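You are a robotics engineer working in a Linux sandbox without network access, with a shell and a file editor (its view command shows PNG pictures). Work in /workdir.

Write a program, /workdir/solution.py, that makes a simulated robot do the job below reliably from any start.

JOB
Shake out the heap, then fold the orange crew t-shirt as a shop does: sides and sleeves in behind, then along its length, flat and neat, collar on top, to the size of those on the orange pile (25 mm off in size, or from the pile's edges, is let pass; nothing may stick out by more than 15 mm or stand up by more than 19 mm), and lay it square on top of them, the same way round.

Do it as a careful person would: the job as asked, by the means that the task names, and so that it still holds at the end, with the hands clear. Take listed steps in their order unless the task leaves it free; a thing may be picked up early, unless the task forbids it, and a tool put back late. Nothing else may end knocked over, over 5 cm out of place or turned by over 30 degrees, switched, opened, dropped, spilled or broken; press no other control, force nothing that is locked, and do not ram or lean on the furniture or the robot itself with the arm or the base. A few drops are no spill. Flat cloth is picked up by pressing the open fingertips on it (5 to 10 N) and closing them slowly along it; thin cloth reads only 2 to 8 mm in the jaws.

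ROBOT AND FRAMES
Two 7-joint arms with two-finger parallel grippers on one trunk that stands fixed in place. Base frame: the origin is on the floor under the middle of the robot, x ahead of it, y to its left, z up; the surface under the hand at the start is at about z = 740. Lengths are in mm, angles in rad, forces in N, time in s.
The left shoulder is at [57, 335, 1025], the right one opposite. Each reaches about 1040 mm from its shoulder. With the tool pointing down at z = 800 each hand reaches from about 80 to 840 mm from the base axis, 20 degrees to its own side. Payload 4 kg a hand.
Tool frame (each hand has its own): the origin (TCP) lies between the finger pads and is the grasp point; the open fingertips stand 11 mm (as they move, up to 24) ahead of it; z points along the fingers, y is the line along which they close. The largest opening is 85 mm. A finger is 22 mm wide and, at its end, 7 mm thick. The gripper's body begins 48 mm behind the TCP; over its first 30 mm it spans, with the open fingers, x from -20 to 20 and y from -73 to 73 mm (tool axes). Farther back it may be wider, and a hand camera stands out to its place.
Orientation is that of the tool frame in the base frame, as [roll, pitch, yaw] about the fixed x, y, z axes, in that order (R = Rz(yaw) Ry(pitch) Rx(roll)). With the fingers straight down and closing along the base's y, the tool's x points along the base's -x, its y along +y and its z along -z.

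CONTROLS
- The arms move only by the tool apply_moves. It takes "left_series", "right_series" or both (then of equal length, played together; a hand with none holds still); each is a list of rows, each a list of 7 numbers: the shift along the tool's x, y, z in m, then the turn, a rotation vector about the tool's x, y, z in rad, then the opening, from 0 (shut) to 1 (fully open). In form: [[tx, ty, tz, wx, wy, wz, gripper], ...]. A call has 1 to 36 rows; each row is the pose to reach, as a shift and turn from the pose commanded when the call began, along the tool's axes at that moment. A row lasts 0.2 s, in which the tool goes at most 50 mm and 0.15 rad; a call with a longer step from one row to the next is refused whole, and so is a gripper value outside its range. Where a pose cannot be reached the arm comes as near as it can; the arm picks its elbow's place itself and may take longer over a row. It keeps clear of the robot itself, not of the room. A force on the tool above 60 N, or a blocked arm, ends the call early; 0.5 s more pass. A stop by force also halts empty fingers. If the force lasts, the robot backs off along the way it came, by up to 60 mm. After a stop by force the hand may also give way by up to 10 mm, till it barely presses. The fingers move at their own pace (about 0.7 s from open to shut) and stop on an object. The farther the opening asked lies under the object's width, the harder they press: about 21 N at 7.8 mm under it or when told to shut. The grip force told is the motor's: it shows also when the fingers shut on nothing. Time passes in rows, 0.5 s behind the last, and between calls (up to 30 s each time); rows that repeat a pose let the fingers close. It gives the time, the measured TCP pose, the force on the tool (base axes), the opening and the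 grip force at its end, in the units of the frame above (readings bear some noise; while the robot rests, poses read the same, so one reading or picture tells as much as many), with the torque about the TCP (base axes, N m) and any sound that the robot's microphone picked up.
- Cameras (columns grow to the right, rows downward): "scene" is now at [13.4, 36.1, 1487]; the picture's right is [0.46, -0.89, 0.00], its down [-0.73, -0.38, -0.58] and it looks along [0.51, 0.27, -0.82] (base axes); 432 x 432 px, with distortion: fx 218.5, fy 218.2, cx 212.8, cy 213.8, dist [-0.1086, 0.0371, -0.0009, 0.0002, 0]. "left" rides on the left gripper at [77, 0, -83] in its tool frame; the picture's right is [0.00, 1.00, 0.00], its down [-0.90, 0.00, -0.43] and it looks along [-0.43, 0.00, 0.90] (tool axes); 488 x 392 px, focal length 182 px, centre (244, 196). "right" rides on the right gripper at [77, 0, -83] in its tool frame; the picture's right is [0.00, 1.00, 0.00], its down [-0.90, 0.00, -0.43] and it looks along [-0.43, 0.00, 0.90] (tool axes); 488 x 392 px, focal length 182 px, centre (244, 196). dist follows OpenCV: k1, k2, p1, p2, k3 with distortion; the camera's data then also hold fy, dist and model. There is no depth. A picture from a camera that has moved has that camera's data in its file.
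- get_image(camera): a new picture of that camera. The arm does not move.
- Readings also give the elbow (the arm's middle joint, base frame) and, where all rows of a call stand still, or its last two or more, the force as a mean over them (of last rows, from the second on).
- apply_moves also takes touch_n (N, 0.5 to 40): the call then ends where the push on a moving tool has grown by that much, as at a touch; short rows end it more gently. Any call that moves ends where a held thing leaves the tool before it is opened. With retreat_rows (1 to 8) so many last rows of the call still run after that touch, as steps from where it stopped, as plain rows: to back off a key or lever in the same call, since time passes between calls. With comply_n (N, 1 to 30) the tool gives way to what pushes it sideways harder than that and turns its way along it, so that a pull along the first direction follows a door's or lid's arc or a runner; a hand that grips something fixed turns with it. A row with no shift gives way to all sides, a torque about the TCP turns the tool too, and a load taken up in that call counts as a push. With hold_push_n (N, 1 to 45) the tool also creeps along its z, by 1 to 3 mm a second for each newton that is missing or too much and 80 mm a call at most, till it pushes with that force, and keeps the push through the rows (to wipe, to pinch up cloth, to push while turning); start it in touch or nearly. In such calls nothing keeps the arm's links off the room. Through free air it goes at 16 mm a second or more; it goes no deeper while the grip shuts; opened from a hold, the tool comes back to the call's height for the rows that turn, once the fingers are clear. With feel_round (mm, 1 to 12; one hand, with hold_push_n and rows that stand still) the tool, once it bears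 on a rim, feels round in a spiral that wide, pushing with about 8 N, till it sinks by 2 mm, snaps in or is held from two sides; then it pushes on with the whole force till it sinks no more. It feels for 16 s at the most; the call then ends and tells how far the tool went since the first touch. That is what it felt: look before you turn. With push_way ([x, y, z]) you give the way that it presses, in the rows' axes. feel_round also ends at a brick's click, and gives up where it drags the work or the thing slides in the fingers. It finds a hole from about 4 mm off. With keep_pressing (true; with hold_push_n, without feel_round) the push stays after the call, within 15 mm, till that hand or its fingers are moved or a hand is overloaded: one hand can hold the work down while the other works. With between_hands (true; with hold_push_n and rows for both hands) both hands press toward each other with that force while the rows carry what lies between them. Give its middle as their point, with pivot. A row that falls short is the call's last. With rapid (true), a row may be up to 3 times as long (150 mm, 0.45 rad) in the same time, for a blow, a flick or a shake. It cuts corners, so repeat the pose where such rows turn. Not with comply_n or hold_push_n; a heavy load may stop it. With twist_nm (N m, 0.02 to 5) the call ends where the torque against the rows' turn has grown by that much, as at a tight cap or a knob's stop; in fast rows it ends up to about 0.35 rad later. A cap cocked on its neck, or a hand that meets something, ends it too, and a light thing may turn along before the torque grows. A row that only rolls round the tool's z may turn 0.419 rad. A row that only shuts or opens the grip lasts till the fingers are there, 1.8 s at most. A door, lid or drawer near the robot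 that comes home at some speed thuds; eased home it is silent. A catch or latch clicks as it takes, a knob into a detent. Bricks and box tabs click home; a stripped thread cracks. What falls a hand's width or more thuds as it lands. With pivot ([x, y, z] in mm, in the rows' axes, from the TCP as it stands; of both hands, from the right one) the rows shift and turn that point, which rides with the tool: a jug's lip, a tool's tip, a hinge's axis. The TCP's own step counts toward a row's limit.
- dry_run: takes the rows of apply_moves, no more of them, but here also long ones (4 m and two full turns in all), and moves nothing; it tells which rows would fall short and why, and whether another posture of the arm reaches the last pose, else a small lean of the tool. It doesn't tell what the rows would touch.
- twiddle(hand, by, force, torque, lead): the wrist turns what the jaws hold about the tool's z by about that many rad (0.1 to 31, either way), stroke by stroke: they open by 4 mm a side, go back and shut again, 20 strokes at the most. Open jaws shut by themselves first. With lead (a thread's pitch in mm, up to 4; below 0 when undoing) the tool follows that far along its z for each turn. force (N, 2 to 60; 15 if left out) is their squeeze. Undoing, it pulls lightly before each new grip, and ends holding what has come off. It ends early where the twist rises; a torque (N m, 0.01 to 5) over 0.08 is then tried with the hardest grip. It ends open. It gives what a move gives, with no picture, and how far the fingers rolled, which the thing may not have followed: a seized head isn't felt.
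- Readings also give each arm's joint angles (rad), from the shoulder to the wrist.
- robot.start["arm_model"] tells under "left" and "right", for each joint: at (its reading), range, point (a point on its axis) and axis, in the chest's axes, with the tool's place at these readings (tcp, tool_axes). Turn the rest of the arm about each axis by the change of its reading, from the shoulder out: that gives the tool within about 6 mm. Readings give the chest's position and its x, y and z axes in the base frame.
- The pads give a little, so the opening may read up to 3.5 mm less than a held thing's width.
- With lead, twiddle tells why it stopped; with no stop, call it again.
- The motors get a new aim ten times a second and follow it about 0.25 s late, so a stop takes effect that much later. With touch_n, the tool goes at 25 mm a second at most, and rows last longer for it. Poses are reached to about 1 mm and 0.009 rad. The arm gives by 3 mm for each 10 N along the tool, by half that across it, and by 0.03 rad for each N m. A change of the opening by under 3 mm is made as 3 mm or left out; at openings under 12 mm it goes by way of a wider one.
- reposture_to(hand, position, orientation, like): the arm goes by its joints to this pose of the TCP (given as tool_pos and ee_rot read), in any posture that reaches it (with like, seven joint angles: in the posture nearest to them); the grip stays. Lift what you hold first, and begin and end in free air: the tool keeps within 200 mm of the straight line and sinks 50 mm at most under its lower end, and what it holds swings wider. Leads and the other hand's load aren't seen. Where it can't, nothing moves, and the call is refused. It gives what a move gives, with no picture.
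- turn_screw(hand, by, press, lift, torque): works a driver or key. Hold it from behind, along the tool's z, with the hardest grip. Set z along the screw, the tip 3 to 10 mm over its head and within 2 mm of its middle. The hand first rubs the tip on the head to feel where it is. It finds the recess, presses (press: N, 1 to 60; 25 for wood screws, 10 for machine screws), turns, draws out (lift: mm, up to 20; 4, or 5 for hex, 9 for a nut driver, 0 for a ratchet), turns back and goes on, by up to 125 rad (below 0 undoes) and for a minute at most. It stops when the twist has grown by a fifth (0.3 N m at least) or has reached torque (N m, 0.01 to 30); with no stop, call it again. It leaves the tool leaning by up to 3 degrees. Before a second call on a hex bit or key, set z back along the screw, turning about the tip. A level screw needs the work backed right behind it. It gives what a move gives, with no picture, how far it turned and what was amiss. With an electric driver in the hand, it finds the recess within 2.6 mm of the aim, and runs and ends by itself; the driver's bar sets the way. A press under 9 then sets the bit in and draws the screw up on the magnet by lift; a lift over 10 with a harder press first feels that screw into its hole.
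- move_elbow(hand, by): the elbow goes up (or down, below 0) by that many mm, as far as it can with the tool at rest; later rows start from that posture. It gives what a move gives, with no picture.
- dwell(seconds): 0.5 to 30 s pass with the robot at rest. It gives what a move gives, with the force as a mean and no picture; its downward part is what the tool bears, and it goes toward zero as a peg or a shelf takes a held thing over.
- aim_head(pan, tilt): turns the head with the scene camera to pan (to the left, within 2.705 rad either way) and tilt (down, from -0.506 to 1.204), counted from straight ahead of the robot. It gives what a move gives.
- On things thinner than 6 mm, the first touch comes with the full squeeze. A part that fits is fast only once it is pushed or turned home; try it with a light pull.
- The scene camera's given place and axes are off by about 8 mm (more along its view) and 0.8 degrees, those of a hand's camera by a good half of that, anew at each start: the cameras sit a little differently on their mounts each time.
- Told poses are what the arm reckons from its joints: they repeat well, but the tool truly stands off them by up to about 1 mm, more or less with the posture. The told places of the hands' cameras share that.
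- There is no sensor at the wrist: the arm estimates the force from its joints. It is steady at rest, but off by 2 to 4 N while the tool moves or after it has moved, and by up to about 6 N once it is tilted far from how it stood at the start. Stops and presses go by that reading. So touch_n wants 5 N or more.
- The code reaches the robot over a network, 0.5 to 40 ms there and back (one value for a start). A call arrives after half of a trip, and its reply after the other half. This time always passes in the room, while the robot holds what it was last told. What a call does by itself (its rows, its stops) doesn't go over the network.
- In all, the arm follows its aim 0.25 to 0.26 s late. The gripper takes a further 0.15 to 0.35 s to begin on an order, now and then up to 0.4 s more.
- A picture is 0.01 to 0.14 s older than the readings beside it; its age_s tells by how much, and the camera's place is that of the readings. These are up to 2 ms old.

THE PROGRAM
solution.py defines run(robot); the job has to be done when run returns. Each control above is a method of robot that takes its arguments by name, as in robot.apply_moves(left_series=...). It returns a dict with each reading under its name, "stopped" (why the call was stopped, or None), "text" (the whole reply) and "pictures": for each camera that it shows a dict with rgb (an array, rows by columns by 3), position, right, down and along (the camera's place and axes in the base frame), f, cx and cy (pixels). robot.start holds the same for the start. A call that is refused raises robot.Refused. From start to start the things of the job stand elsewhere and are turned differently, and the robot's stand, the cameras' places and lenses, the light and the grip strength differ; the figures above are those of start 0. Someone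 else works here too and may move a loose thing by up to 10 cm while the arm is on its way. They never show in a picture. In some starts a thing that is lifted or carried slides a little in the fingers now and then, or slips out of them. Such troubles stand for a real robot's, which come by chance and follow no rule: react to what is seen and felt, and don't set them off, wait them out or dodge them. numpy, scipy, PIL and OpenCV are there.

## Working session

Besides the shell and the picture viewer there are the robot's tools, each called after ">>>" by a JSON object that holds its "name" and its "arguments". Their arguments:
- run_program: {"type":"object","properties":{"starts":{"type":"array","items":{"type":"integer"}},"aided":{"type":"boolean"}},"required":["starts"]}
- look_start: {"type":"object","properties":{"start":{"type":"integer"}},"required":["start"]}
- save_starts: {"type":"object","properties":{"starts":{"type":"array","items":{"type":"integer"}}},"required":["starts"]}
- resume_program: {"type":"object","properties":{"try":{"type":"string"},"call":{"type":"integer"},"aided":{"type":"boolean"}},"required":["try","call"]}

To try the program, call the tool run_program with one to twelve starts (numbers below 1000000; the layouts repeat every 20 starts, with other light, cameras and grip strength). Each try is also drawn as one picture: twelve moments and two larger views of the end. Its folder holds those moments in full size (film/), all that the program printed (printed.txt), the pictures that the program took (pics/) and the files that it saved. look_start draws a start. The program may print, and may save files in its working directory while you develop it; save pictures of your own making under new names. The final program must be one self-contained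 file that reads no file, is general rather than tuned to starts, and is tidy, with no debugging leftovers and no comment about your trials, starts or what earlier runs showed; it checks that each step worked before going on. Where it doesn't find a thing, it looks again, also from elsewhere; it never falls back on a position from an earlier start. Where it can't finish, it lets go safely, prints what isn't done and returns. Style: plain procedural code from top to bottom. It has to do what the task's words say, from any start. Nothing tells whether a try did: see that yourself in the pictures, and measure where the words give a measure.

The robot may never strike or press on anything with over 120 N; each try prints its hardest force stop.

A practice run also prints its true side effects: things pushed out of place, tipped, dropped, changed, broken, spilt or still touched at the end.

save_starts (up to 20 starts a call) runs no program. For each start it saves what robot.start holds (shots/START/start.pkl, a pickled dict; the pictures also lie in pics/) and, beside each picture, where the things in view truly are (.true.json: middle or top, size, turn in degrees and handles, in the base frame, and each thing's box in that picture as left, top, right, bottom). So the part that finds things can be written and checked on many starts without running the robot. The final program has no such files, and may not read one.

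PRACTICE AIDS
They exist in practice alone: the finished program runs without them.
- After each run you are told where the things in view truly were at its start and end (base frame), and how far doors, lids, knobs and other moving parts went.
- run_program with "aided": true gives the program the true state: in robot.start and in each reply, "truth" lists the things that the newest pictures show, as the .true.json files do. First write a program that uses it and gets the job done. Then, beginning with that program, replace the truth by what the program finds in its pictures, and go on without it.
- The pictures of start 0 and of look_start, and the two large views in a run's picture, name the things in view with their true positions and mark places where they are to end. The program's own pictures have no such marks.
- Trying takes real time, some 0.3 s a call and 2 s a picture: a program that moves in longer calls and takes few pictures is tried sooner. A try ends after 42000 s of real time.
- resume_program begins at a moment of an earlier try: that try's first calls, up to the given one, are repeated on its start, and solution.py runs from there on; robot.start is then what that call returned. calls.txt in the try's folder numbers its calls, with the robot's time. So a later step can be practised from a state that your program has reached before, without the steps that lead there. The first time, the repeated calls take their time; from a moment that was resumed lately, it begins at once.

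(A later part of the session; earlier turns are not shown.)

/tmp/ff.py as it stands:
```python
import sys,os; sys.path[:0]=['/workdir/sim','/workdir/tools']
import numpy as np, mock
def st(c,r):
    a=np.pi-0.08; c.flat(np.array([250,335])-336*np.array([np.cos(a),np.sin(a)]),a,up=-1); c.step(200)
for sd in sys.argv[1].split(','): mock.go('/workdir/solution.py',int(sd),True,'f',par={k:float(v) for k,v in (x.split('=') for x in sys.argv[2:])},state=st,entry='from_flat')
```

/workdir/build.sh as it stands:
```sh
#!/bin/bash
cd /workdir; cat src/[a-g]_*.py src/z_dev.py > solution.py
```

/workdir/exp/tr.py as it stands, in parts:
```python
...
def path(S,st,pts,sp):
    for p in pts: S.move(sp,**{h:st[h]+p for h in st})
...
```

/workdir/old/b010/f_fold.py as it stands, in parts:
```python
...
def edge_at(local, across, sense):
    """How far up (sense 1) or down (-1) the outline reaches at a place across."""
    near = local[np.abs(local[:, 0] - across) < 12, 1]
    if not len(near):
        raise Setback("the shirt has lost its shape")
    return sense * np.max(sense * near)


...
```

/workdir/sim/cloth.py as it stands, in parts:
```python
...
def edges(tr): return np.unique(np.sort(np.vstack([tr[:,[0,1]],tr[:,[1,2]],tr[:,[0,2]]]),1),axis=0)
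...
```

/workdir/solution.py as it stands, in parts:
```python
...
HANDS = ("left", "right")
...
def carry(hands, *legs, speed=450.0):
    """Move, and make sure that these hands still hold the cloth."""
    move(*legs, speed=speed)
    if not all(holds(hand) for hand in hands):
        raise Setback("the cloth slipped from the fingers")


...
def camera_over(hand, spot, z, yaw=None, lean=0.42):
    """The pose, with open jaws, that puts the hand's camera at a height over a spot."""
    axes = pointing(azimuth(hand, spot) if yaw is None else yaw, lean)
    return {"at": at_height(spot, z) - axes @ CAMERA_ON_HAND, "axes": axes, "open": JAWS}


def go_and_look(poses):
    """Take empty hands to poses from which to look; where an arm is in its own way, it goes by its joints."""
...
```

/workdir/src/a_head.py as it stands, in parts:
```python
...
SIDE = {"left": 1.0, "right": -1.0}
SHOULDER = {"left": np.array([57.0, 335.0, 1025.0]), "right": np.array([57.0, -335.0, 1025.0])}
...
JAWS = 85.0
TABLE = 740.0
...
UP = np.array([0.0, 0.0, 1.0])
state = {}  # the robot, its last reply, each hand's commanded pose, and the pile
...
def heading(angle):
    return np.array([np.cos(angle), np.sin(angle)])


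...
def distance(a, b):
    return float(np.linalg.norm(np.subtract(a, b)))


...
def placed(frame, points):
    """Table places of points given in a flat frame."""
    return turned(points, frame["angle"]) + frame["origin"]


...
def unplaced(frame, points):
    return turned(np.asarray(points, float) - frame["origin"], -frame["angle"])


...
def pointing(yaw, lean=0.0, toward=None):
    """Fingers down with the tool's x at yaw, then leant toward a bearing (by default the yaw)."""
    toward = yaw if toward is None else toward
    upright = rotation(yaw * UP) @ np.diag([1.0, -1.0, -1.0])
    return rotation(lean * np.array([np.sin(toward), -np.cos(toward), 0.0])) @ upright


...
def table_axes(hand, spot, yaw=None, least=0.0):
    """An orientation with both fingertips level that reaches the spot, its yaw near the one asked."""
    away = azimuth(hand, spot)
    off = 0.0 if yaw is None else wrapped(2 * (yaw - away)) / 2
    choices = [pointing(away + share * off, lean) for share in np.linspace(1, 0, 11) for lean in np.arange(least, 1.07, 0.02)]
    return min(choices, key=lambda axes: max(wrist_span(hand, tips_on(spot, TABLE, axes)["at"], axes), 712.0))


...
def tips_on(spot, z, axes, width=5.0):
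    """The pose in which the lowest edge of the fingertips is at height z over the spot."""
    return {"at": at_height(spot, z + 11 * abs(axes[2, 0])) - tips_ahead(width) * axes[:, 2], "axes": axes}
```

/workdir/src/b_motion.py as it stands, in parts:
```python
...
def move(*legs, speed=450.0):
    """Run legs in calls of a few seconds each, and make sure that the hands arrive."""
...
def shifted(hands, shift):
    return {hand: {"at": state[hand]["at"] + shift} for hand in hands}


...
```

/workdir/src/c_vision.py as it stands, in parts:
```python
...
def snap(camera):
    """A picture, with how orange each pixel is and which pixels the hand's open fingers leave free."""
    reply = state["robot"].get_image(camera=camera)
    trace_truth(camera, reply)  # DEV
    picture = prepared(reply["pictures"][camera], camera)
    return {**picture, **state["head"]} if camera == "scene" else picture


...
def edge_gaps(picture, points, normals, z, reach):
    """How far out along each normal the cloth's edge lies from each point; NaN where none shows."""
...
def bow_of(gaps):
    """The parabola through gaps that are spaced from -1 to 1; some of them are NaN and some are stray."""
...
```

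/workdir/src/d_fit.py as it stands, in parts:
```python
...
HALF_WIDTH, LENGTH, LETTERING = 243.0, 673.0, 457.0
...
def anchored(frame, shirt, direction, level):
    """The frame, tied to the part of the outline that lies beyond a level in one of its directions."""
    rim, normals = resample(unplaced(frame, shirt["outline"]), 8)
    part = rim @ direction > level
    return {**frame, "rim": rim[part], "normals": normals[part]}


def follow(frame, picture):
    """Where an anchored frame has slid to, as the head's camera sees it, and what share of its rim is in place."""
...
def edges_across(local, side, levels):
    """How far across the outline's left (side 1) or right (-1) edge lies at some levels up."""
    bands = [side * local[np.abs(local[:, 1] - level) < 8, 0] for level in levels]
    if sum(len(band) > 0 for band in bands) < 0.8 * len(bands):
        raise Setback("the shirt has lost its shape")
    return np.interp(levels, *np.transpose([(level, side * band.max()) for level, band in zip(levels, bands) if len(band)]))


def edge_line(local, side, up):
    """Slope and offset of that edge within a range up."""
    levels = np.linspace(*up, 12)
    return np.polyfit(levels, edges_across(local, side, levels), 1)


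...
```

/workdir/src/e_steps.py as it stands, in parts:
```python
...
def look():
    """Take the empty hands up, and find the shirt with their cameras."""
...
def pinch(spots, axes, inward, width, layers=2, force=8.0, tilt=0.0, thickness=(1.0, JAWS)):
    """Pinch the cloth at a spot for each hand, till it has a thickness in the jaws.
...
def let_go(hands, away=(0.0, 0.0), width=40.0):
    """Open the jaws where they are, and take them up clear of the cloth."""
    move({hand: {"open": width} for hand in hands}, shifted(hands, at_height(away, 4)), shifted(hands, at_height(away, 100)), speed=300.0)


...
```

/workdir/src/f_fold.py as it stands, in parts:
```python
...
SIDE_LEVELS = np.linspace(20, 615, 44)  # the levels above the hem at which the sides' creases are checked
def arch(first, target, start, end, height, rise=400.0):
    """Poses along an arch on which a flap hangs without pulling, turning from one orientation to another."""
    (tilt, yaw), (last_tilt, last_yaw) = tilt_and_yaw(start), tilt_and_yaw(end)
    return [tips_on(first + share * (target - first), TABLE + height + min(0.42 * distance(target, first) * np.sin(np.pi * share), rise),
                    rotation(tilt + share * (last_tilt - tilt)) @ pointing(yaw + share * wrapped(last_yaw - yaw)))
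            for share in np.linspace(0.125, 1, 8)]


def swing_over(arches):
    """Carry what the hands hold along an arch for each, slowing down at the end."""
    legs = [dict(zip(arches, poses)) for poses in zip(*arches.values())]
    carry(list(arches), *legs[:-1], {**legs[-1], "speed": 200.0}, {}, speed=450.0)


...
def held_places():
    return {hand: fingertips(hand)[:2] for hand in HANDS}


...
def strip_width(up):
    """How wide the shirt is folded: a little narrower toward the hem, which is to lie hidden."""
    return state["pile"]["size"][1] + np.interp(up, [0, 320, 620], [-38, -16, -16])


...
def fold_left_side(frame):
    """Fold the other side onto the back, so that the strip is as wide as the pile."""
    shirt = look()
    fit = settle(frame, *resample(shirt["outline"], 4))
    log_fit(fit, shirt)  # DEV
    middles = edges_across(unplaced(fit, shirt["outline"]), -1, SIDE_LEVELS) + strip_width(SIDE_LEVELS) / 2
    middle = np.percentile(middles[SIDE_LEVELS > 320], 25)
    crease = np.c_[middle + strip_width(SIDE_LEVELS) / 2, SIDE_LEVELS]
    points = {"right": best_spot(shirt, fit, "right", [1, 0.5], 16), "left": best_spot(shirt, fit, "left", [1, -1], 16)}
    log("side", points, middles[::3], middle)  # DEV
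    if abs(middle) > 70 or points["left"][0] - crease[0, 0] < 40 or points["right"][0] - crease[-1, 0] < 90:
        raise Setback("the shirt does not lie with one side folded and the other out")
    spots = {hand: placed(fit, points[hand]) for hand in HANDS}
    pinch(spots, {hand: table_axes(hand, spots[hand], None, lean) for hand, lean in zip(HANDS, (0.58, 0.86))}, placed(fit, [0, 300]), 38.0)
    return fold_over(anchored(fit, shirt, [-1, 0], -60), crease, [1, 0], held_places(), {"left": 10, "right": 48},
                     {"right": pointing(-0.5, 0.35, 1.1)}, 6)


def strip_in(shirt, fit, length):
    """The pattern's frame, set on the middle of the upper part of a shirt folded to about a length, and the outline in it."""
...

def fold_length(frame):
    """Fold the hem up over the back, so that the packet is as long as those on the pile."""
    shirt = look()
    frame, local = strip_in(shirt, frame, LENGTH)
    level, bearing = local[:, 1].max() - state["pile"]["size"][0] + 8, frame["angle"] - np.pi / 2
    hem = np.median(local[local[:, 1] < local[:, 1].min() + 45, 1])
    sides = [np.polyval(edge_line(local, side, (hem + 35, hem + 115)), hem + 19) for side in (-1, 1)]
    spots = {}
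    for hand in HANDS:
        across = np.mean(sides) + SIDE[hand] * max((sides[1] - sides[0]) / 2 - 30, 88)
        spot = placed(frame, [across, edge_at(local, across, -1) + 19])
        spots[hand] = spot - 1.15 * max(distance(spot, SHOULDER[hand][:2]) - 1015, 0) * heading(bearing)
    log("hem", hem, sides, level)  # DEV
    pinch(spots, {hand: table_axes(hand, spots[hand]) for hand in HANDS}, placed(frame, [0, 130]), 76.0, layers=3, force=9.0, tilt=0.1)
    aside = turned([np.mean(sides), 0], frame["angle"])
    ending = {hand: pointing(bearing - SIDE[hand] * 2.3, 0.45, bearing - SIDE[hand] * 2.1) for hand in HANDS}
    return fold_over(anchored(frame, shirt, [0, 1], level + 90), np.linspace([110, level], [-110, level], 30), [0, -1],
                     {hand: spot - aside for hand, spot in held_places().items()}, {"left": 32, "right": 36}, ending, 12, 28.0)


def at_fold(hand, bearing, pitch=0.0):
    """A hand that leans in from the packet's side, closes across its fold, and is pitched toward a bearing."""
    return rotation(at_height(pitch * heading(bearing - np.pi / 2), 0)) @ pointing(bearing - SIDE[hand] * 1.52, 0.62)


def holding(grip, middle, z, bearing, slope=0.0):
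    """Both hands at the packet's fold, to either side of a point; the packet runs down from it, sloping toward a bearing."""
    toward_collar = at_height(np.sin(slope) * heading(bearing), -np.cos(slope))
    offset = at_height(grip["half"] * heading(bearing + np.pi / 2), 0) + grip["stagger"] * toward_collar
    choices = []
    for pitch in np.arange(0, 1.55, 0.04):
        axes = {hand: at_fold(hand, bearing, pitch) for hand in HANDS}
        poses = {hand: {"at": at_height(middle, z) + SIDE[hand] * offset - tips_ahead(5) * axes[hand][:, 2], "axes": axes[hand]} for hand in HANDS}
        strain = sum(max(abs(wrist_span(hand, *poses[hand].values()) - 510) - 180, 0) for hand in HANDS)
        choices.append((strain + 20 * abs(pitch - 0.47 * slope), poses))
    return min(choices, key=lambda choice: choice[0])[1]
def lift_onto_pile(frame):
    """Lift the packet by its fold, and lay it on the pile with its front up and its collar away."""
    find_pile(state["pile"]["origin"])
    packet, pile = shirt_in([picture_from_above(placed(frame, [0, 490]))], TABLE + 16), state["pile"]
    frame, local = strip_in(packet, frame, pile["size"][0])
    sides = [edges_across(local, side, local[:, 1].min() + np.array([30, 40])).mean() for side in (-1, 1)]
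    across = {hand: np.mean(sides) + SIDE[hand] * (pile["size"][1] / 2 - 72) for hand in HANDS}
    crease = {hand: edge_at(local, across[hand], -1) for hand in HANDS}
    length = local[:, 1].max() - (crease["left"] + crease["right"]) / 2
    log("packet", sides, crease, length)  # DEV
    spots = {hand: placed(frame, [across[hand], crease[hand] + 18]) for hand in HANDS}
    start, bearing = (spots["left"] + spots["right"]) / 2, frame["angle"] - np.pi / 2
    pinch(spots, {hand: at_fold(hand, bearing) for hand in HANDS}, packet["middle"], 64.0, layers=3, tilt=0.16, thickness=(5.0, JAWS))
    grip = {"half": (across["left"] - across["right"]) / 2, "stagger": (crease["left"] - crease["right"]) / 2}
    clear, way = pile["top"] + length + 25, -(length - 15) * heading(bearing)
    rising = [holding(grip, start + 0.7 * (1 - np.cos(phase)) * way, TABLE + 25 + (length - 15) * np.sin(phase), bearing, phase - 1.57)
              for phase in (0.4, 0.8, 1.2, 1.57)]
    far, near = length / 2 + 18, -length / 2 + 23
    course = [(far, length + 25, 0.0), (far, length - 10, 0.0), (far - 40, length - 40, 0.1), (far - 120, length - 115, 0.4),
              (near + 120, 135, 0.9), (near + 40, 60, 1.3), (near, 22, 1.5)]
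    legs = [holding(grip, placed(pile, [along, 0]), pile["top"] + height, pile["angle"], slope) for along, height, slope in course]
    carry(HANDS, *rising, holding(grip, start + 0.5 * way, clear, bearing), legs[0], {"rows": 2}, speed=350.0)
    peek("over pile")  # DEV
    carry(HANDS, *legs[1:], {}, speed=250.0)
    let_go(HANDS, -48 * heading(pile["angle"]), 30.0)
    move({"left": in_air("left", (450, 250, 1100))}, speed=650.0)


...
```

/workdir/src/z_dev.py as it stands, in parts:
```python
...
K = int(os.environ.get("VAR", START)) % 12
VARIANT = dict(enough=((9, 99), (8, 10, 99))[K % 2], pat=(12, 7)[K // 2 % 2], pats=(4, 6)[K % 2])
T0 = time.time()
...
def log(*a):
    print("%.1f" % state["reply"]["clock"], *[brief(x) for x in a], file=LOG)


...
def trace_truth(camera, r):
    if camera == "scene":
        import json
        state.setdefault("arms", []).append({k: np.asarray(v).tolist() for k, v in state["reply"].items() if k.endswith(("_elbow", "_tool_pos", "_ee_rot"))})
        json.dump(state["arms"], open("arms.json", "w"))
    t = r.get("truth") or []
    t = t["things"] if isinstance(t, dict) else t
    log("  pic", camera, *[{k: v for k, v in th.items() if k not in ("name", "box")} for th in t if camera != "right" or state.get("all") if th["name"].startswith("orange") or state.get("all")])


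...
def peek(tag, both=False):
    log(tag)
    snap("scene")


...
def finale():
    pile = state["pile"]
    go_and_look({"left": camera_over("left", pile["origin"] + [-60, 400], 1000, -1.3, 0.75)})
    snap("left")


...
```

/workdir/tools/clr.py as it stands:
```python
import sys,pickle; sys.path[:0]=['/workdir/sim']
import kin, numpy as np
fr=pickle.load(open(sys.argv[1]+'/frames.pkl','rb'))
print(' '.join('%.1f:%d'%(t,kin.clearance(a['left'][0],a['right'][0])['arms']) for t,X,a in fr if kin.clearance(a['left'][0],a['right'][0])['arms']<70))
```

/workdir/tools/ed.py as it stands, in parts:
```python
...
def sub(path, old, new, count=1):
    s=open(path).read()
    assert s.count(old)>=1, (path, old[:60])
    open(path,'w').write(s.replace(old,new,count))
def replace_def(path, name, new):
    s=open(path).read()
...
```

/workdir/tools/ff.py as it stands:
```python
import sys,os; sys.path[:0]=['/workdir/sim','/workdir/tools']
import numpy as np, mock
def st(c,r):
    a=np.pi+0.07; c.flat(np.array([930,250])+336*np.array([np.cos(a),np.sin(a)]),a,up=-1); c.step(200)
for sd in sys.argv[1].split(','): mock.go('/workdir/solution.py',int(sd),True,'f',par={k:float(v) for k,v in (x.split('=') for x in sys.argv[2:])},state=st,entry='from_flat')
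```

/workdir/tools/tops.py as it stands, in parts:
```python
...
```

View /workdir/view/s2.png

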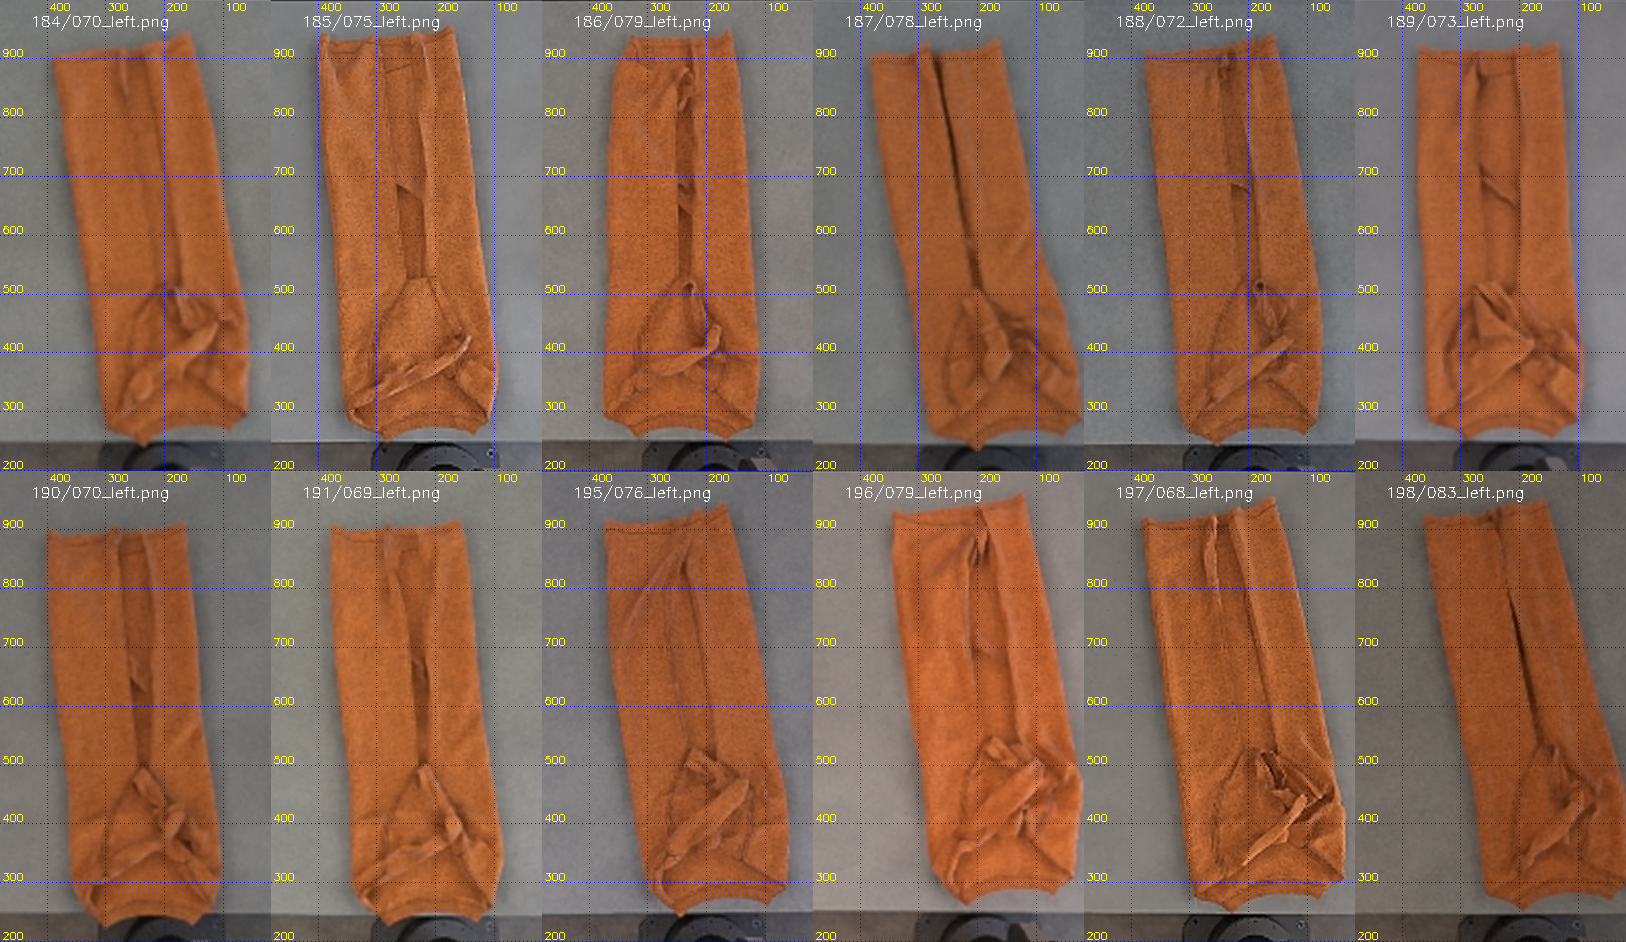

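View /workdir/view/ov.png

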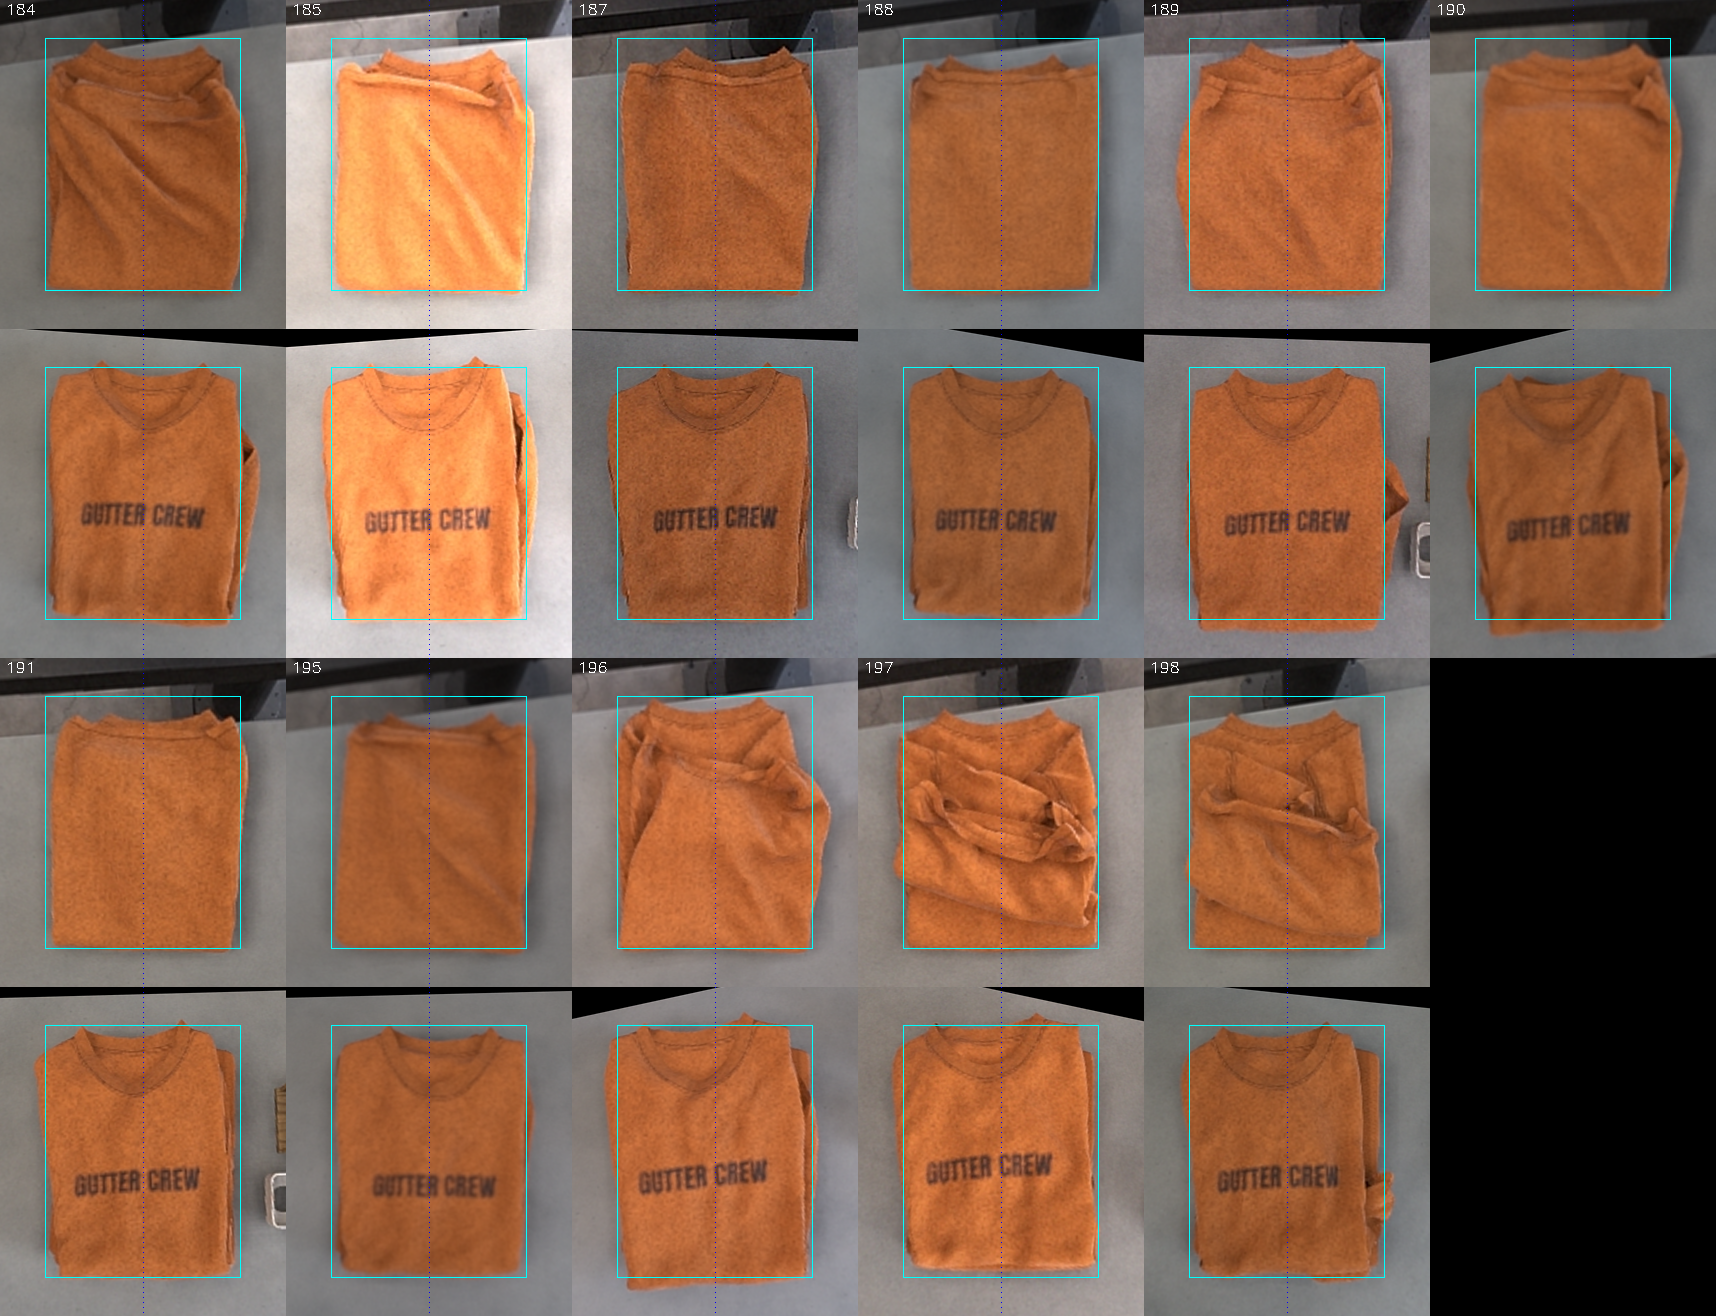

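```bash
cd /workdir; cat tools/ed.py; cat > /tmp/e1.py <<'EOF'
import sys; sys.path[:0]=['tools']
from ed import *
F='src/f_fold.py'
replace_def(F,'fold_length','''def fold_length(frame):
    """Fold the hem up over the back, held where the two sides meet so that they cannot fall open.

    The hand stops short, and then draws on till the cloth is folded in half.
    """
    shirt, seam = look(), frame["seam"]
    frame, local = strip_in(shirt, frame, LENGTH)
    hem, bearing = np.median(local[local[:, 1] < local[:, 1].min() + 45, 1]), frame["angle"] - np.pi / 2
    level = (hem + local[:, 1].max()) / 2 + 3
    sides = [np.polyval(edge_line(local, side, (hem + 35, hem + 115)), hem + 19) for side in (-1, 1)]
    across = np.clip(sides[1] - seam, np.mean(sides) - 20, np.mean(sides) + 20)
    spot = placed(frame, [across, edge_at(local, across, -1) + VARIANT["inset"]])
    log("hem", hem, sides, level, seam, across)  # DEV
    pinch({"left": spot}, {"left": table_axes("left", spot, bearing + VARIANT["yaw"])}, placed(frame, [across, 130]), VARIANT["jaws"],
          layers=3, force=VARIANT["force"], tilt=VARIANT["tilt"], thickness=(VARIANT["thick"], JAWS))
    peek("hem held")  # DEV
    anchor, crease = anchored(frame, shirt, [0, 1], level + 90), np.linspace([100, level], [-100, level], 30)
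    target = np.array([across - np.mean(sides), 2 * level - unplaced(frame, held_places()["left"])[1] - 80])
    ending = pointing(bearing + VARIANT["yaw"], 0.45, bearing - 1.3)
    poses = arch(spot, placed(frame, target), state["left"]["axes"], ending, 36, VARIANT["rise"])
    for _ in range(4):
        swing_over({"left": poses})
        picture = snap("scene")
        frame = follow(anchor, picture)
        gaps = edge_gaps(picture, placed(frame, crease), np.tile(heading(bearing), (len(crease), 1)), TABLE + 19, 90)
        short = np.polyval(bow_of(gaps), [-0.64, 0.64]).mean()
        log("short", short, target, gaps[::3])  # DEV
        if short < 6:
            break
        target[1] += min(1.9 * short, 90)
        poses = [tips_on(placed(frame, target), TABLE + 36, ending)]
    move(shifted(["left"], -7 * UP), speed=150.0)
    let_go(["left"], -38 * heading(bearing), 30.0)
    return frame
''')
sub(F,'''    middles = edges_across(unplaced(fit, shirt["outline"]), -1, SIDE_LEVELS) + strip_width(SIDE_LEVELS) / 2
''','''    edges = edges_across(unplaced(fit, shirt["outline"]), -1, SIDE_LEVELS)
    middles = edges + strip_width(SIDE_LEVELS) / 2
    fit["seam"] = -edges[:4].mean()  # how far from the new crease the two sides will meet at the hem
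''')
sub(F,'''[0, 320, 620], [-38, -16, -16])''','''[0, 320, 620], [VARIANT["taper"], -20, -12])''')
sub(F,'''"""How wide the shirt is folded: a little narrower toward the hem, which is to lie hidden."""''','''"""How wide the shirt is folded: narrower toward the hem, which is to lie hidden and where the sides are to meet."""''')
sub(F,'''    far, near = length / 2 + 18, -length / 2 + 23
    course = [(far, length + 25, 0.0), (far, length - 10, 0.0), (far - 40, length - 40, 0.1), (far - 120, length - 115, 0.4),
              (near + 120, 135, 0.9), (near + 40, 60, 1.3), (near, 22, 1.5)]
''','''    far, near = length / 2 + 18, -length / 2 + 28
    drag = np.clip(1035 - distance(placed(pile, [far, grip["half"]]), SHOULDER["left"][:2]), 0, VARIANT["drag"])
    log("drag", drag)  # DEV
    course = [(far + drag, length + 25, 0.0), (far + drag, length - 10, 0.0), (far + drag - 40, length - 40, 0.1),
              (far + 0.8 * drag - 120, length - 115, 0.4), (near + 0.5 * drag + 120, 135, 0.9), (near + 0.3 * drag + 40, 60, 1.3), (near, 22, 1.5)]
''')
sub(F,'''holding(grip, start + 0.5 * way, clear, bearing), legs[0], {"rows": 2}, speed=350.0)''','''holding(grip, start + 0.5 * way, clear, bearing), {**legs[0], "speed": 250.0}, {"rows": 2}, speed=350.0)''')
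sub('src/z_dev.py','''VARIANT = dict(enough=((9, 99), (8, 10, 99))[K % 2], pat=(12, 7)[K // 2 % 2], pats=(4, 6)[K % 2])''',
'''VARIANT = dict(enough=(9, 99), pat=9, pats=5, taper=-58, drag=(45, 85)[K // 6], rise=(28, 140)[K % 2],
               **(dict(inset=22, yaw=0.0, jaws=80.0, force=10.0, tilt=0.0, thick=4.0), dict(inset=18, yaw=0.0, jaws=58.0, force=10.0, tilt=0.0, thick=4.0),
                  dict(inset=12, yaw=-0.8, jaws=72.0, force=9.0, tilt=0.1, thick=4.0))[K // 2 % 3])''')
EOF
python3 /tmp/e1.py && ./build.sh && (VAR=0 python3 tools/ff.py 2 > /tmp/o2.txt 2>&1 & VAR=5 python3 tools/ff.py 3 > /tmp/o3.txt 2>&1; wait); tail -3 /tmp/o2.txt /tmp/o3.txt; for d in local/f_2 local/f_3; do grep -E " (crease|sleeve|short|side|hem|packet|strip|SETBACK|END|REFUSED|pinch|drag) " $d/log.txt | cut -c1-230; done
```

```text
import re
def sub(path, old, new, count=1):
    s=open(path).read()
    assert s.count(old)>=1, (path, old[:60])
    open(path,'w').write(s.replace(old,new,count))
def replace_def(path, name, new):
    s=open(path).read()
    m=re.search(r'^def %s\(.*?(?=^\n\n\S|\Z)'%name, s, re.S|re.M)
    assert m,(path,name)
    open(path,'w').write(s[:m.start()]+new+s[m.end():] if new else s[:m.start()]+s[m.end()+2:])
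7.5 pinch {left=[930,29] right=[438,-113]} 40 0
12.2 sleeve -330 520 [-330,497]
14.7 short {left=5.14 right=-5.73} 0.04 [5.38,3.44,5.45,3.55,nan,nan,nan,nan,nan,nan,nan,-6.51,-10,-10,-10]
18.8 side {right=[338,492] left=[223,17]} [-21,-19,-17,-14,-14,-11,-7.79,-7.32,-2.89,-1.61,0.46,0.68,4.95,6.23,7.50] -1.53
18.8 pinch {left=[900,481] right=[417,553]} 38 0
25.7 short {left=7.37 right=10} 7.30 [9,6.62,7.67,6.85,4.73,4.59,6.47,4.96,6.39,6.62,9,9,10,12,13]
27.4 short {left=1.20 right=2.20} 6.18 [-0.10,1.62,0.48,-0.48,-1.22,-1.04,-1.59,-2.78,-0.94,0.78,2.53,3.85,5.41,6.66,7.18]
31.5 strip [[-138,-138,-140,-138,-132,-132,-130],[107,110,112,116,122,128,134]] -7.60 668
31.5 hem 7.76 [-133,110] 341 130 -20
31.5 pinch {left=[909,240]} 80 0
38.2 pinch {left=[901,239]} 80 1
44.0 pinch {left=[893,239]} 80 2
47.5 hem held
50.0 short 5.09 [-9,557] [nan,3.93,7.86,9,10,9,8,5.27,2.03,-0.25]
55.3 strip [[-133,-133,-132,-131,-130,-132,-133],[108,119,129,133,136,143,150]] 318 673
55.3 packet [-133,107] {left=318 right=334} 347
55.3 pinch {left=[598,290] right=[595,160]} 64 0
62.2 pinch {left=[591,286] right=[588,163]} 64 1
67.8 pinch {left=[583,283] right=[580,166]} 64 2
71.3 drag 45
101.1 END 58 [33,37,-6.57,7.61]
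7.3 pinch {left=[909,25] right=[418,-118]} 40 0
12.0 sleeve -330 520 [-330,497]
14.5 short {left=14 right=0.20} -1.12 [14,16,12,13,nan,nan,nan,nan,nan,nan,nan,nan,-1.08,-2.12,-2.74]
16.2 short {left=2.71 right=-1.75} -1.58 [2.64,3.25,0.97,3.06,nan,nan,nan,nan,nan,nan,nan,nan,-1.49,-2.41,-2.86]
20.2 side {right=[340,486] left=[225,23]} [-12,-9,-8,-8,-7.55,-7.45,-5.95,-3.98,-2.08,-3.61,-2.16,-3.41,-1.95,1.94,3.40] -2.28
20.2 pinch {left=[873,475] right=[402,547]} 38 0
27.2 short {left=-10 right=-2.13} 7.01 [-6.87,-9,-9,-10,-10,-11,-11,-11,-10,-7.01,-3.10,-0.92,1.09,2.71,4.87]
31.2 strip [[-126,-130,-134,-138,-136,-133,-126],[96,100,105,110,115,122,128]] 1.08 661
31.2 hem 15 [-118,103] 341 120 -17
31.2 pinch {left=[895,232]} 72 0
37.9 pinch {left=[887,231]} 72 1
41.4 hem held
44.3 short -24 [-10,570] [nan,nan,-15,-16,-17,-19,-26,-31,-35,-39]
49.7 strip [[-124,-127,-124,-123,-122,-123,-124],[117,124,131,135,144,148,145]] 342 691
49.7 packet [-129,109] {left=343 right=360} 340
49.7 pinch {left=[562,288] right=[556,160]} 64 0
56.5 pinch {left=[555,285] right=[549,163]} 64 1
62.1 pinch {right=[541,166]} 64 2
65.6 drag 45
93.4 END 46 [51,12,-6.01,80]tail: option used in invalid context -- 3
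```

```bash
cd /workdir; cat /tmp/o2.txt /tmp/o3.txt | tail -n 8; grep -E "fold_length" local/f_2/log.txt | cut -c1-200 | tail -n 12; python3 tools/tops.py mt local/f_2 31 47.5 48.5 49.2 50 54 local/f_3 31 41.4 42.5 43.3 44.3 49; python3 tools/clr.py local/f_2 | tail -n 5; python3 tools/clr.py local/f_3 | tail -n 5
```

```text
31.5   . look<fold_length 7 | l [308,380,1292] F[0, 0, 0] w85.0 lag1 q[-0.5, -0.3, -0.0, 1.4, -0.2, 1.7, 0.4] | r [372,37,1192] F[0, 0, 0] w85.0 lag1 q[1.1, 0.1, 0.2, 1.4, 0.1, 1.3, -0.2]  t51
50.0   . swing_over<fold_length 10 | l [380,212,799] F[0, 0, 0] w5.0 lag1 q[-0.6, 0.7, -0.7, 2.4, 0.3, 0.0, -0.4]  t100
50.7   . fold_length<from_flat 1 | l [379,212,792] F[0, 0, 0] w5.0 lag0 q[-0.5, 0.7, -0.7, 2.4, 0.3, -0.0, -0.4]  t103
52.1   . let_go<fold_length 4 | l [342,209,890] F[0, 0, 0] w30.0 lag2 q[-1.0, 0.5, -1.2, 2.4, 0.1, 0.3, -0.4]  t108
20.5:48 21.0:65 21.5:64 22.0:66 22.5:66 23.0:58 23.5:44 24.0:37
21.5:68 22.0:61 24.5:67 25.0:51 25.5:53
```

View /workdir/view/mt.png

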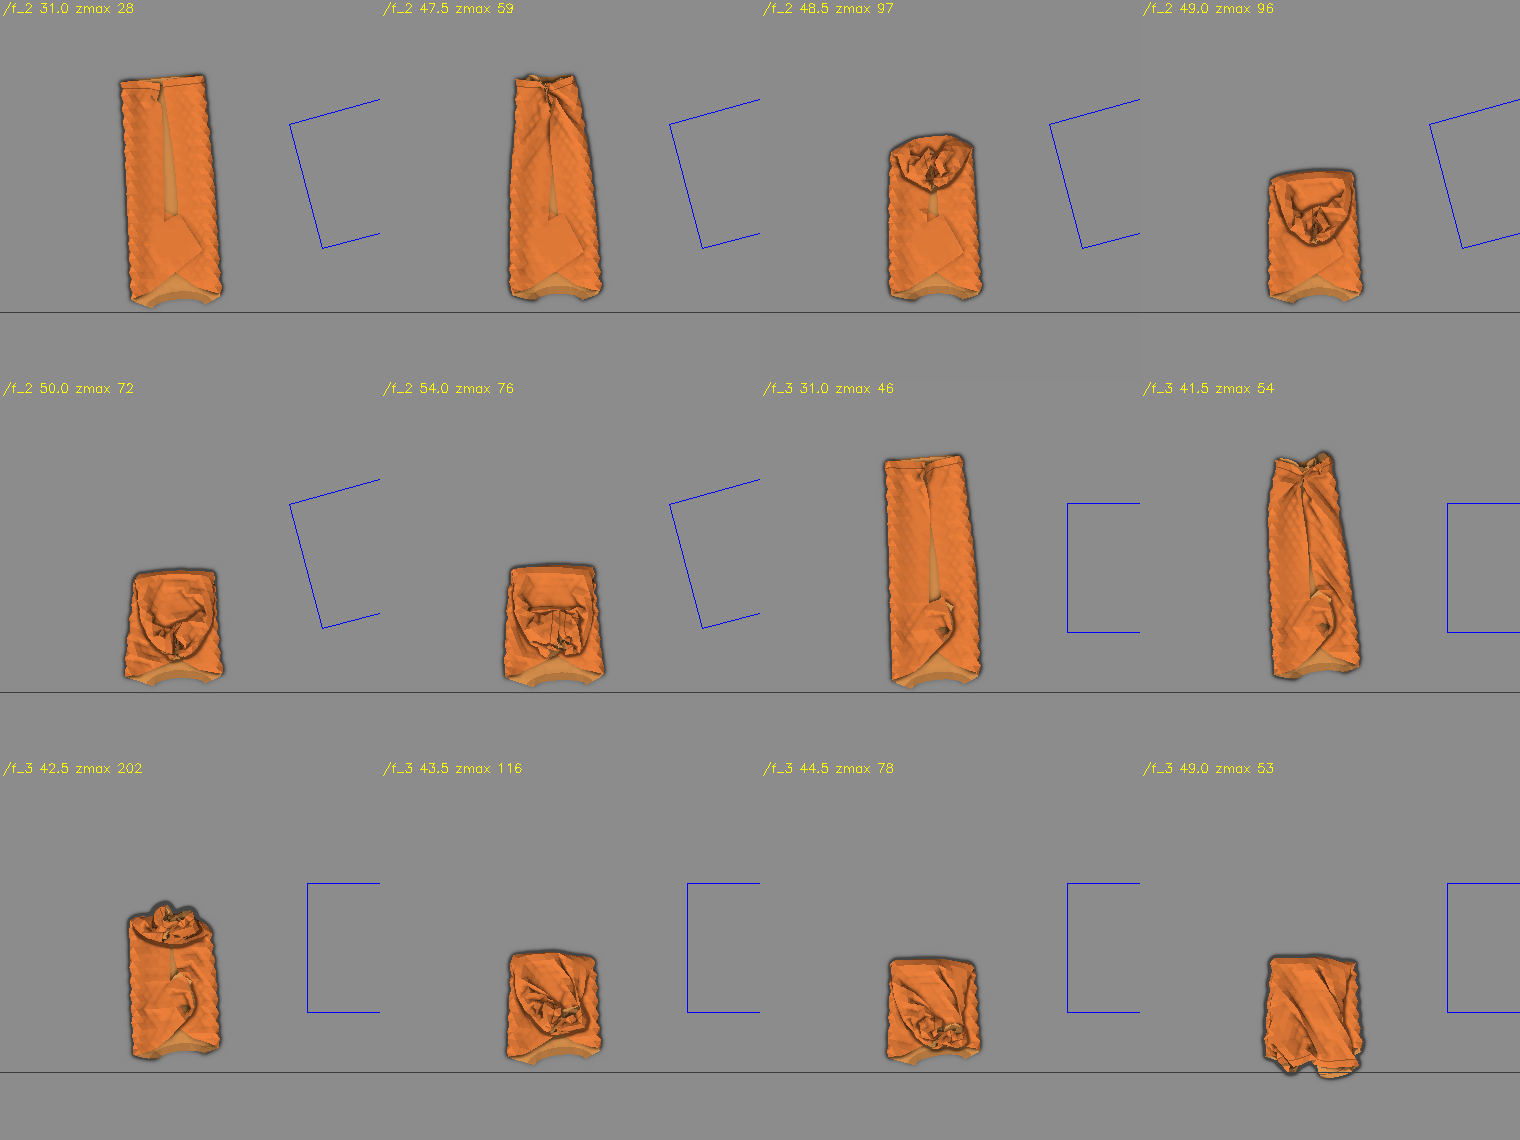

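```bash
cd /workdir; cat > /tmp/e2.py <<'EOF'
import sys; sys.path[:0]=['tools']
from ed import *
import re
p='src/z_dev.py'; s=open(p).read()
s=re.sub(r'VARIANT = dict.*?\[K // 2 % 3\]\)','''VARIANT = dict(enough=(9, 99), pat=9, pats=5, drag=(45, 85)[K // 6], rise=(28, 140)[K % 2], thick=2.8,
               **(dict(taper=-58, inset=20, yaw=0.0, jaws=72.0, force=10.0, tilt=0.0), dict(taper=-70, inset=15, yaw=0.0, jaws=48.0, force=10.0, tilt=0.0),
                  dict(taper=-70, inset=9, yaw=-0.8, jaws=56.0, force=9.0, tilt=0.1))[K // 2 % 3])''',s,flags=re.S)
s=s.replace('''    go_and_look({"left": camera_over("left", pile["origin"] + [-60, 400], 1000, -1.3, 0.75)})
    snap("left")''','''    go_and_look({"right": camera_over("right", np.minimum(pile["origin"], [600, 0]) + [-60, -300], 1080, 1.0, 0.75)})
    snap("right")''')
s=s.replace('''if camera != "right" or state.get("all") if''','''if''')
open(p,'w').write(s)
sub('src/f_fold.py','''    carry(HANDS, *rising, holding(grip, start + 0.5 * way, clear, bearing), {**legs[0], "speed": 250.0}, {"rows": 2}, speed=350.0)
''','''    carry(HANDS, *rising, holding(grip, start + 0.5 * way, clear, bearing), speed=350.0)
    peek("hanging")  # DEV
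    carry(HANDS, legs[0], {"rows": 2}, speed=250.0)
''')
EOF
python3 /tmp/e2.py && ./build.sh && grep -n "def trace_truth" -A10 src/z_dev.py; (VAR=2 python3 tools/ff.py 2 > /tmp/o2.txt 2>&1 & TL=40 VAR=4 python3 sim/mock.py solution.py 1 > /tmp/o3.txt 2>&1; wait); tail -n 5 /tmp/o2.txt; tail -n 5 /tmp/o3.txt; for d in local/f_2 local/m_1; do grep -E " (crease|sleeve|short|side|hem|packet|strip|SETBACK|END|REFUSED|pinch|drag) " $d/log.txt | cut -c1-200 | tail -n 12; tail -n 2 $d/log.txt | cut -c1-200; done
```

```text
37:def trace_truth(camera, r):
38-    if camera == "scene":
39-        import json
40-        state.setdefault("arms", []).append({k: np.asarray(v).tolist() for k, v in state["reply"].items() if k.endswith(("_elbow", "_tool_pos", "_ee_rot"))})
41-        json.dump(state["arms"], open("arms.json", "w"))
42-    t = r.get("truth") or []
43-    t = t["things"] if isinstance(t, dict) else t
44-    log("  pic", camera, *[{k: v for k, v in th.items() if k not in ("name", "box")} for th in t if th["name"].startswith("orange") or state.get("all")])
45-
46-
47-def log_fit(fit, shirt):
31.5 pinch {left=[916,235]} 48 0
38.0 pinch {left=[908,235]} 48 1
43.5 pinch {left=[900,234]} 48 2
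47.0 hem held
49.5 short 14 [-12,564] [32,29,25,22,17,13,10,6.70,1.02,-4.87]
50.4 short -1.51 [-12,590] [14,13,12,9,1.63,-2.87,-4.69,-10,-16,-21]
55.7 strip [[-119,-131,-130,-132,-131,-132,-134],[122,124,128,135,136,140,147]] 316 668
55.7 packet [-114,119] {left=318 right=346} 336
55.7 pinch {left=[589,305] right=[574,174]} 64 0
63.4 pinch {left=[582,301] right=[567,176]} 64 1
66.9 drag 45
93.8 END 61 [342,39,-6.58,131]
93.8   pic right {centre=[560,-315,964] top_z=1148 own_corners=[[543,-292,896],[563,-326,818],[549,-295,899],[571,-303,787]] neck=[651,-295,831]}
93.8 END 61 [342,39,-6.58,131]
8.4 pinch {right=[353,102]} 50 0
20.5 pinch {left=[673,121]} 50 0
39.9 pinch {left=[416,468]} 25 0
46.3 pinch {left=[422,462]} 25 1
54.2 sleeve -223 523 [-223,511]
56.5 short {left=33 right=45} -10 [18,31,38,41,41,39,nan,nan,nan,nan,nan,nan,nan,nan,nan]
58.4 short {left=-8 right=30} -10 [-32,-13,-3.47,6.08,0.60,nan,nan,nan,nan,nan,nan,nan,nan,nan,nan]
60.1 short {left=-16 right=11} -6.24 [-25,-10,-14,-11,nan,nan,nan,nan,nan,nan,nan,nan,nan,nan,nan]
63.0 short {left=-3.20 right=-10} -0.06 [-16,5.49,-3.74,-7.07,nan,nan,nan,nan,nan,nan,nan,nan,nan,nan,nan]
67.1 SETBACK the shirt has lost its shape
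68.0 SETBACK the shirt has lost its shape
68.0 SETBACK the shirt has lost its shape
69.3   . clear_hands<run 4 | l [479,659,1150] F[0, 0, 0] w85.0 lag1 q[-0.4, 0.4, 0.5, 1.1, -0.2, 1.4, 0.2] | r [420,-339,1200] F[0, 0, 0] w85.0 lag1 q[0.6, 0.1, 0.7, 1.2, -0.1, 1.8, 0.1]  t125
```

```bash
cd /workdir; cat > /tmp/e3.py <<'EOF'
import sys; sys.path[:0]=['tools']
import re
p='src/z_dev.py'; s=open(p).read()
s=re.sub(r'VARIANT = dict.*?\[K // 2 % 3\]\)','''VARIANT = dict(enough=(9, 99), pat=9, pats=5, drag=(45, 85)[K // 6], rise=(28, 140)[K % 2], thick=2.8, two=K in (2, 7, 10),
               **(dict(taper=-58, inset=20, yaw=0.0, jaws=74.0, force=10.0, tilt=0.0), dict(taper=-68, inset=15, yaw=0.0, jaws=54.0, force=10.0, tilt=0.0),
                  dict(taper=-68, inset=9, yaw=-0.8, jaws=58.0, force=9.0, tilt=0.1))[K // 2 % 3 if K != 7 else 1])''',s,flags=re.S)
s+='''

def fold_length_two(frame):
    shirt = look()
    frame, local = strip_in(shirt, frame, LENGTH)
    hem, bearing = np.median(local[local[:, 1] < local[:, 1].min() + 45, 1]), frame["angle"] - np.pi / 2
    level = (hem + local[:, 1].max()) / 2 + 3
    sides = [np.polyval(edge_line(local, side, (hem + 35, hem + 115)), hem + 19) for side in (-1, 1)]
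    spots = {}
    for hand in HANDS:
        across = np.mean(sides) + SIDE[hand] * max((sides[1] - sides[0]) / 2 - 22, 78)
        spot = placed(frame, [across, edge_at(local, across, -1) + 17])
        spots[hand] = spot - 1.15 * max(distance(spot, SHOULDER[hand][:2]) - 1015, 0) * heading(bearing)
    log("hem", hem, sides, level)
    pinch(spots, {hand: table_axes(hand, spots[hand]) for hand in HANDS}, placed(frame, [0, 130]), 60.0, layers=3, force=9.0, tilt=0.1)
    peek("hem held")
    anchor, crease = anchored(frame, shirt, [0, 1], level + 90), np.linspace([100, level], [-100, level], 30)
    ending = {hand: pointing(bearing - SIDE[hand] * 2.3, 0.45, bearing - SIDE[hand] * 2.1) for hand in HANDS}
    targets = {hand: unplaced(frame, spot) * [1, -1] + [-np.mean(sides), 2 * level - 90] for hand, spot in held_places().items()}
    poses = {hand: arch(spots[hand], placed(frame, targets[hand]), state[hand]["axes"], ending[hand], 36, VARIANT["rise"]) for hand in HANDS}
    for _ in range(4):
        swing_over(poses)
        picture = snap("scene")
        frame = follow(anchor, picture)
        gaps = edge_gaps(picture, placed(frame, crease), np.tile(heading(bearing), (len(crease), 1)), TABLE + 19, 90)
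        short = dict(zip(HANDS, np.polyval(bow_of(gaps), [-0.78, 0.78])))
        mean = np.mean(list(short.values()))
        log("short", short, targets, gaps[::3])
        if mean < 6:
            break
        for hand in HANDS:
            targets[hand][1] += np.clip(0.9 * mean + short[hand], 0, 90)
        poses = {hand: [tips_on(placed(frame, targets[hand]), TABLE + 36, ending[hand])] for hand in HANDS}
    move(shifted(HANDS, -7 * UP), speed=150.0)
    let_go(HANDS, -38 * heading(bearing), 24.0)
    return frame


if VARIANT["two"]:
    fold_length = fold_length_two
'''
open(p,'w').write(s)
EOF
python3 /tmp/e3.py && ./build.sh;  (VAR=2 python3 tools/ff.py 2 > /tmp/o2.txt 2>&1 & VAR=7 python3 tools/ff.py 3 > /tmp/o3.txt 2>&1; wait); tail -n 5 /tmp/o2.txt; tail -n 5 /tmp/o3.txt; for d in local/f_2 local/f_3; do grep -E " (crease|sleeve|short|side|hem|packet|strip|SETBACK|END|REFUSED|pinch|drag) " $d/log.txt | cut -c1-200 | tail -n 12; python3 tools/clr.py $d; done;  python3 tools/tops.py mt local/f_2 31 38 39 40 41 45 local/f_3 31 38 39 40 41 45
```

```text
31.5 strip [[-134,-138,-138,-138,-132,-132,-129],[102,108,110,116,122,128,137]] -8 668
31.5 hem 8 [-129,106] 341
31.5 pinch {left=[920,346] right=[934,156]} 60 0
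36.0 hem held
38.5 short {left=27 right=28} {left=[95,583] right=[-95,580]} [28,29,28,27,26,27,28,27,27,nan]
39.6 short {left=-0.61 right=-5.77} {left=[95,636] right=[-95,632]} [1.58,0.29,-1.27,-2.04,-2.94,-3.78,-4.66,-5.80,-5.97,-7.00]
45.9 strip [[-132,-133,-132,-136,-137,-136,-134],[132,139,142,148,144,150,157]] 329 670
45.9 packet [-137,126] {left=332 right=339} 334
45.9 pinch {left=[578,293] right=[583,164]} 64 0
52.8 pinch {left=[571,290] right=[575,167]} 64 1
56.3 drag 45
84.2 END 74 [200,57,-5.95,151]
20.5:48 21.0:65 21.5:64 22.0:66 22.5:66 23.0:58 23.5:45 24.0:38
31.2 hem 16 [-117,100] 342
31.2 pinch {left=[893,327] right=[904,154]} 60 0
35.7 hem held
38.6 short {left=16 right=1.94} {left=[87,575] right=[-86,572]} [20,16,12,8,6.72,5.36,3.53,1.61,nan,nan]
39.5 short {left=9 right=-9} {left=[87,599] right=[-86,582]} [14,8,4.99,1.13,-3.44,-6.67,-7.69,-7.98,nan,nan]
45.9 strip [[-139,-140,-140,-143,-140,-137,-121],[123,126,138,144,147,147,146]] 315 647
45.9 packet [-139,121] {left=315 right=324} 328
45.9 pinch {left=[581,281] right=[583,153]} 64 0
52.7 pinch {left=[574,277] right=[576,157]} 64 1
58.3 pinch {left=[567,274] right=[568,160]} 64 2
61.8 drag 85
90.7 END 70 [174,-2.56,-6.01,80]
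21.5:68 22.0:62 24.5:67 25.0:52 25.5:53
```

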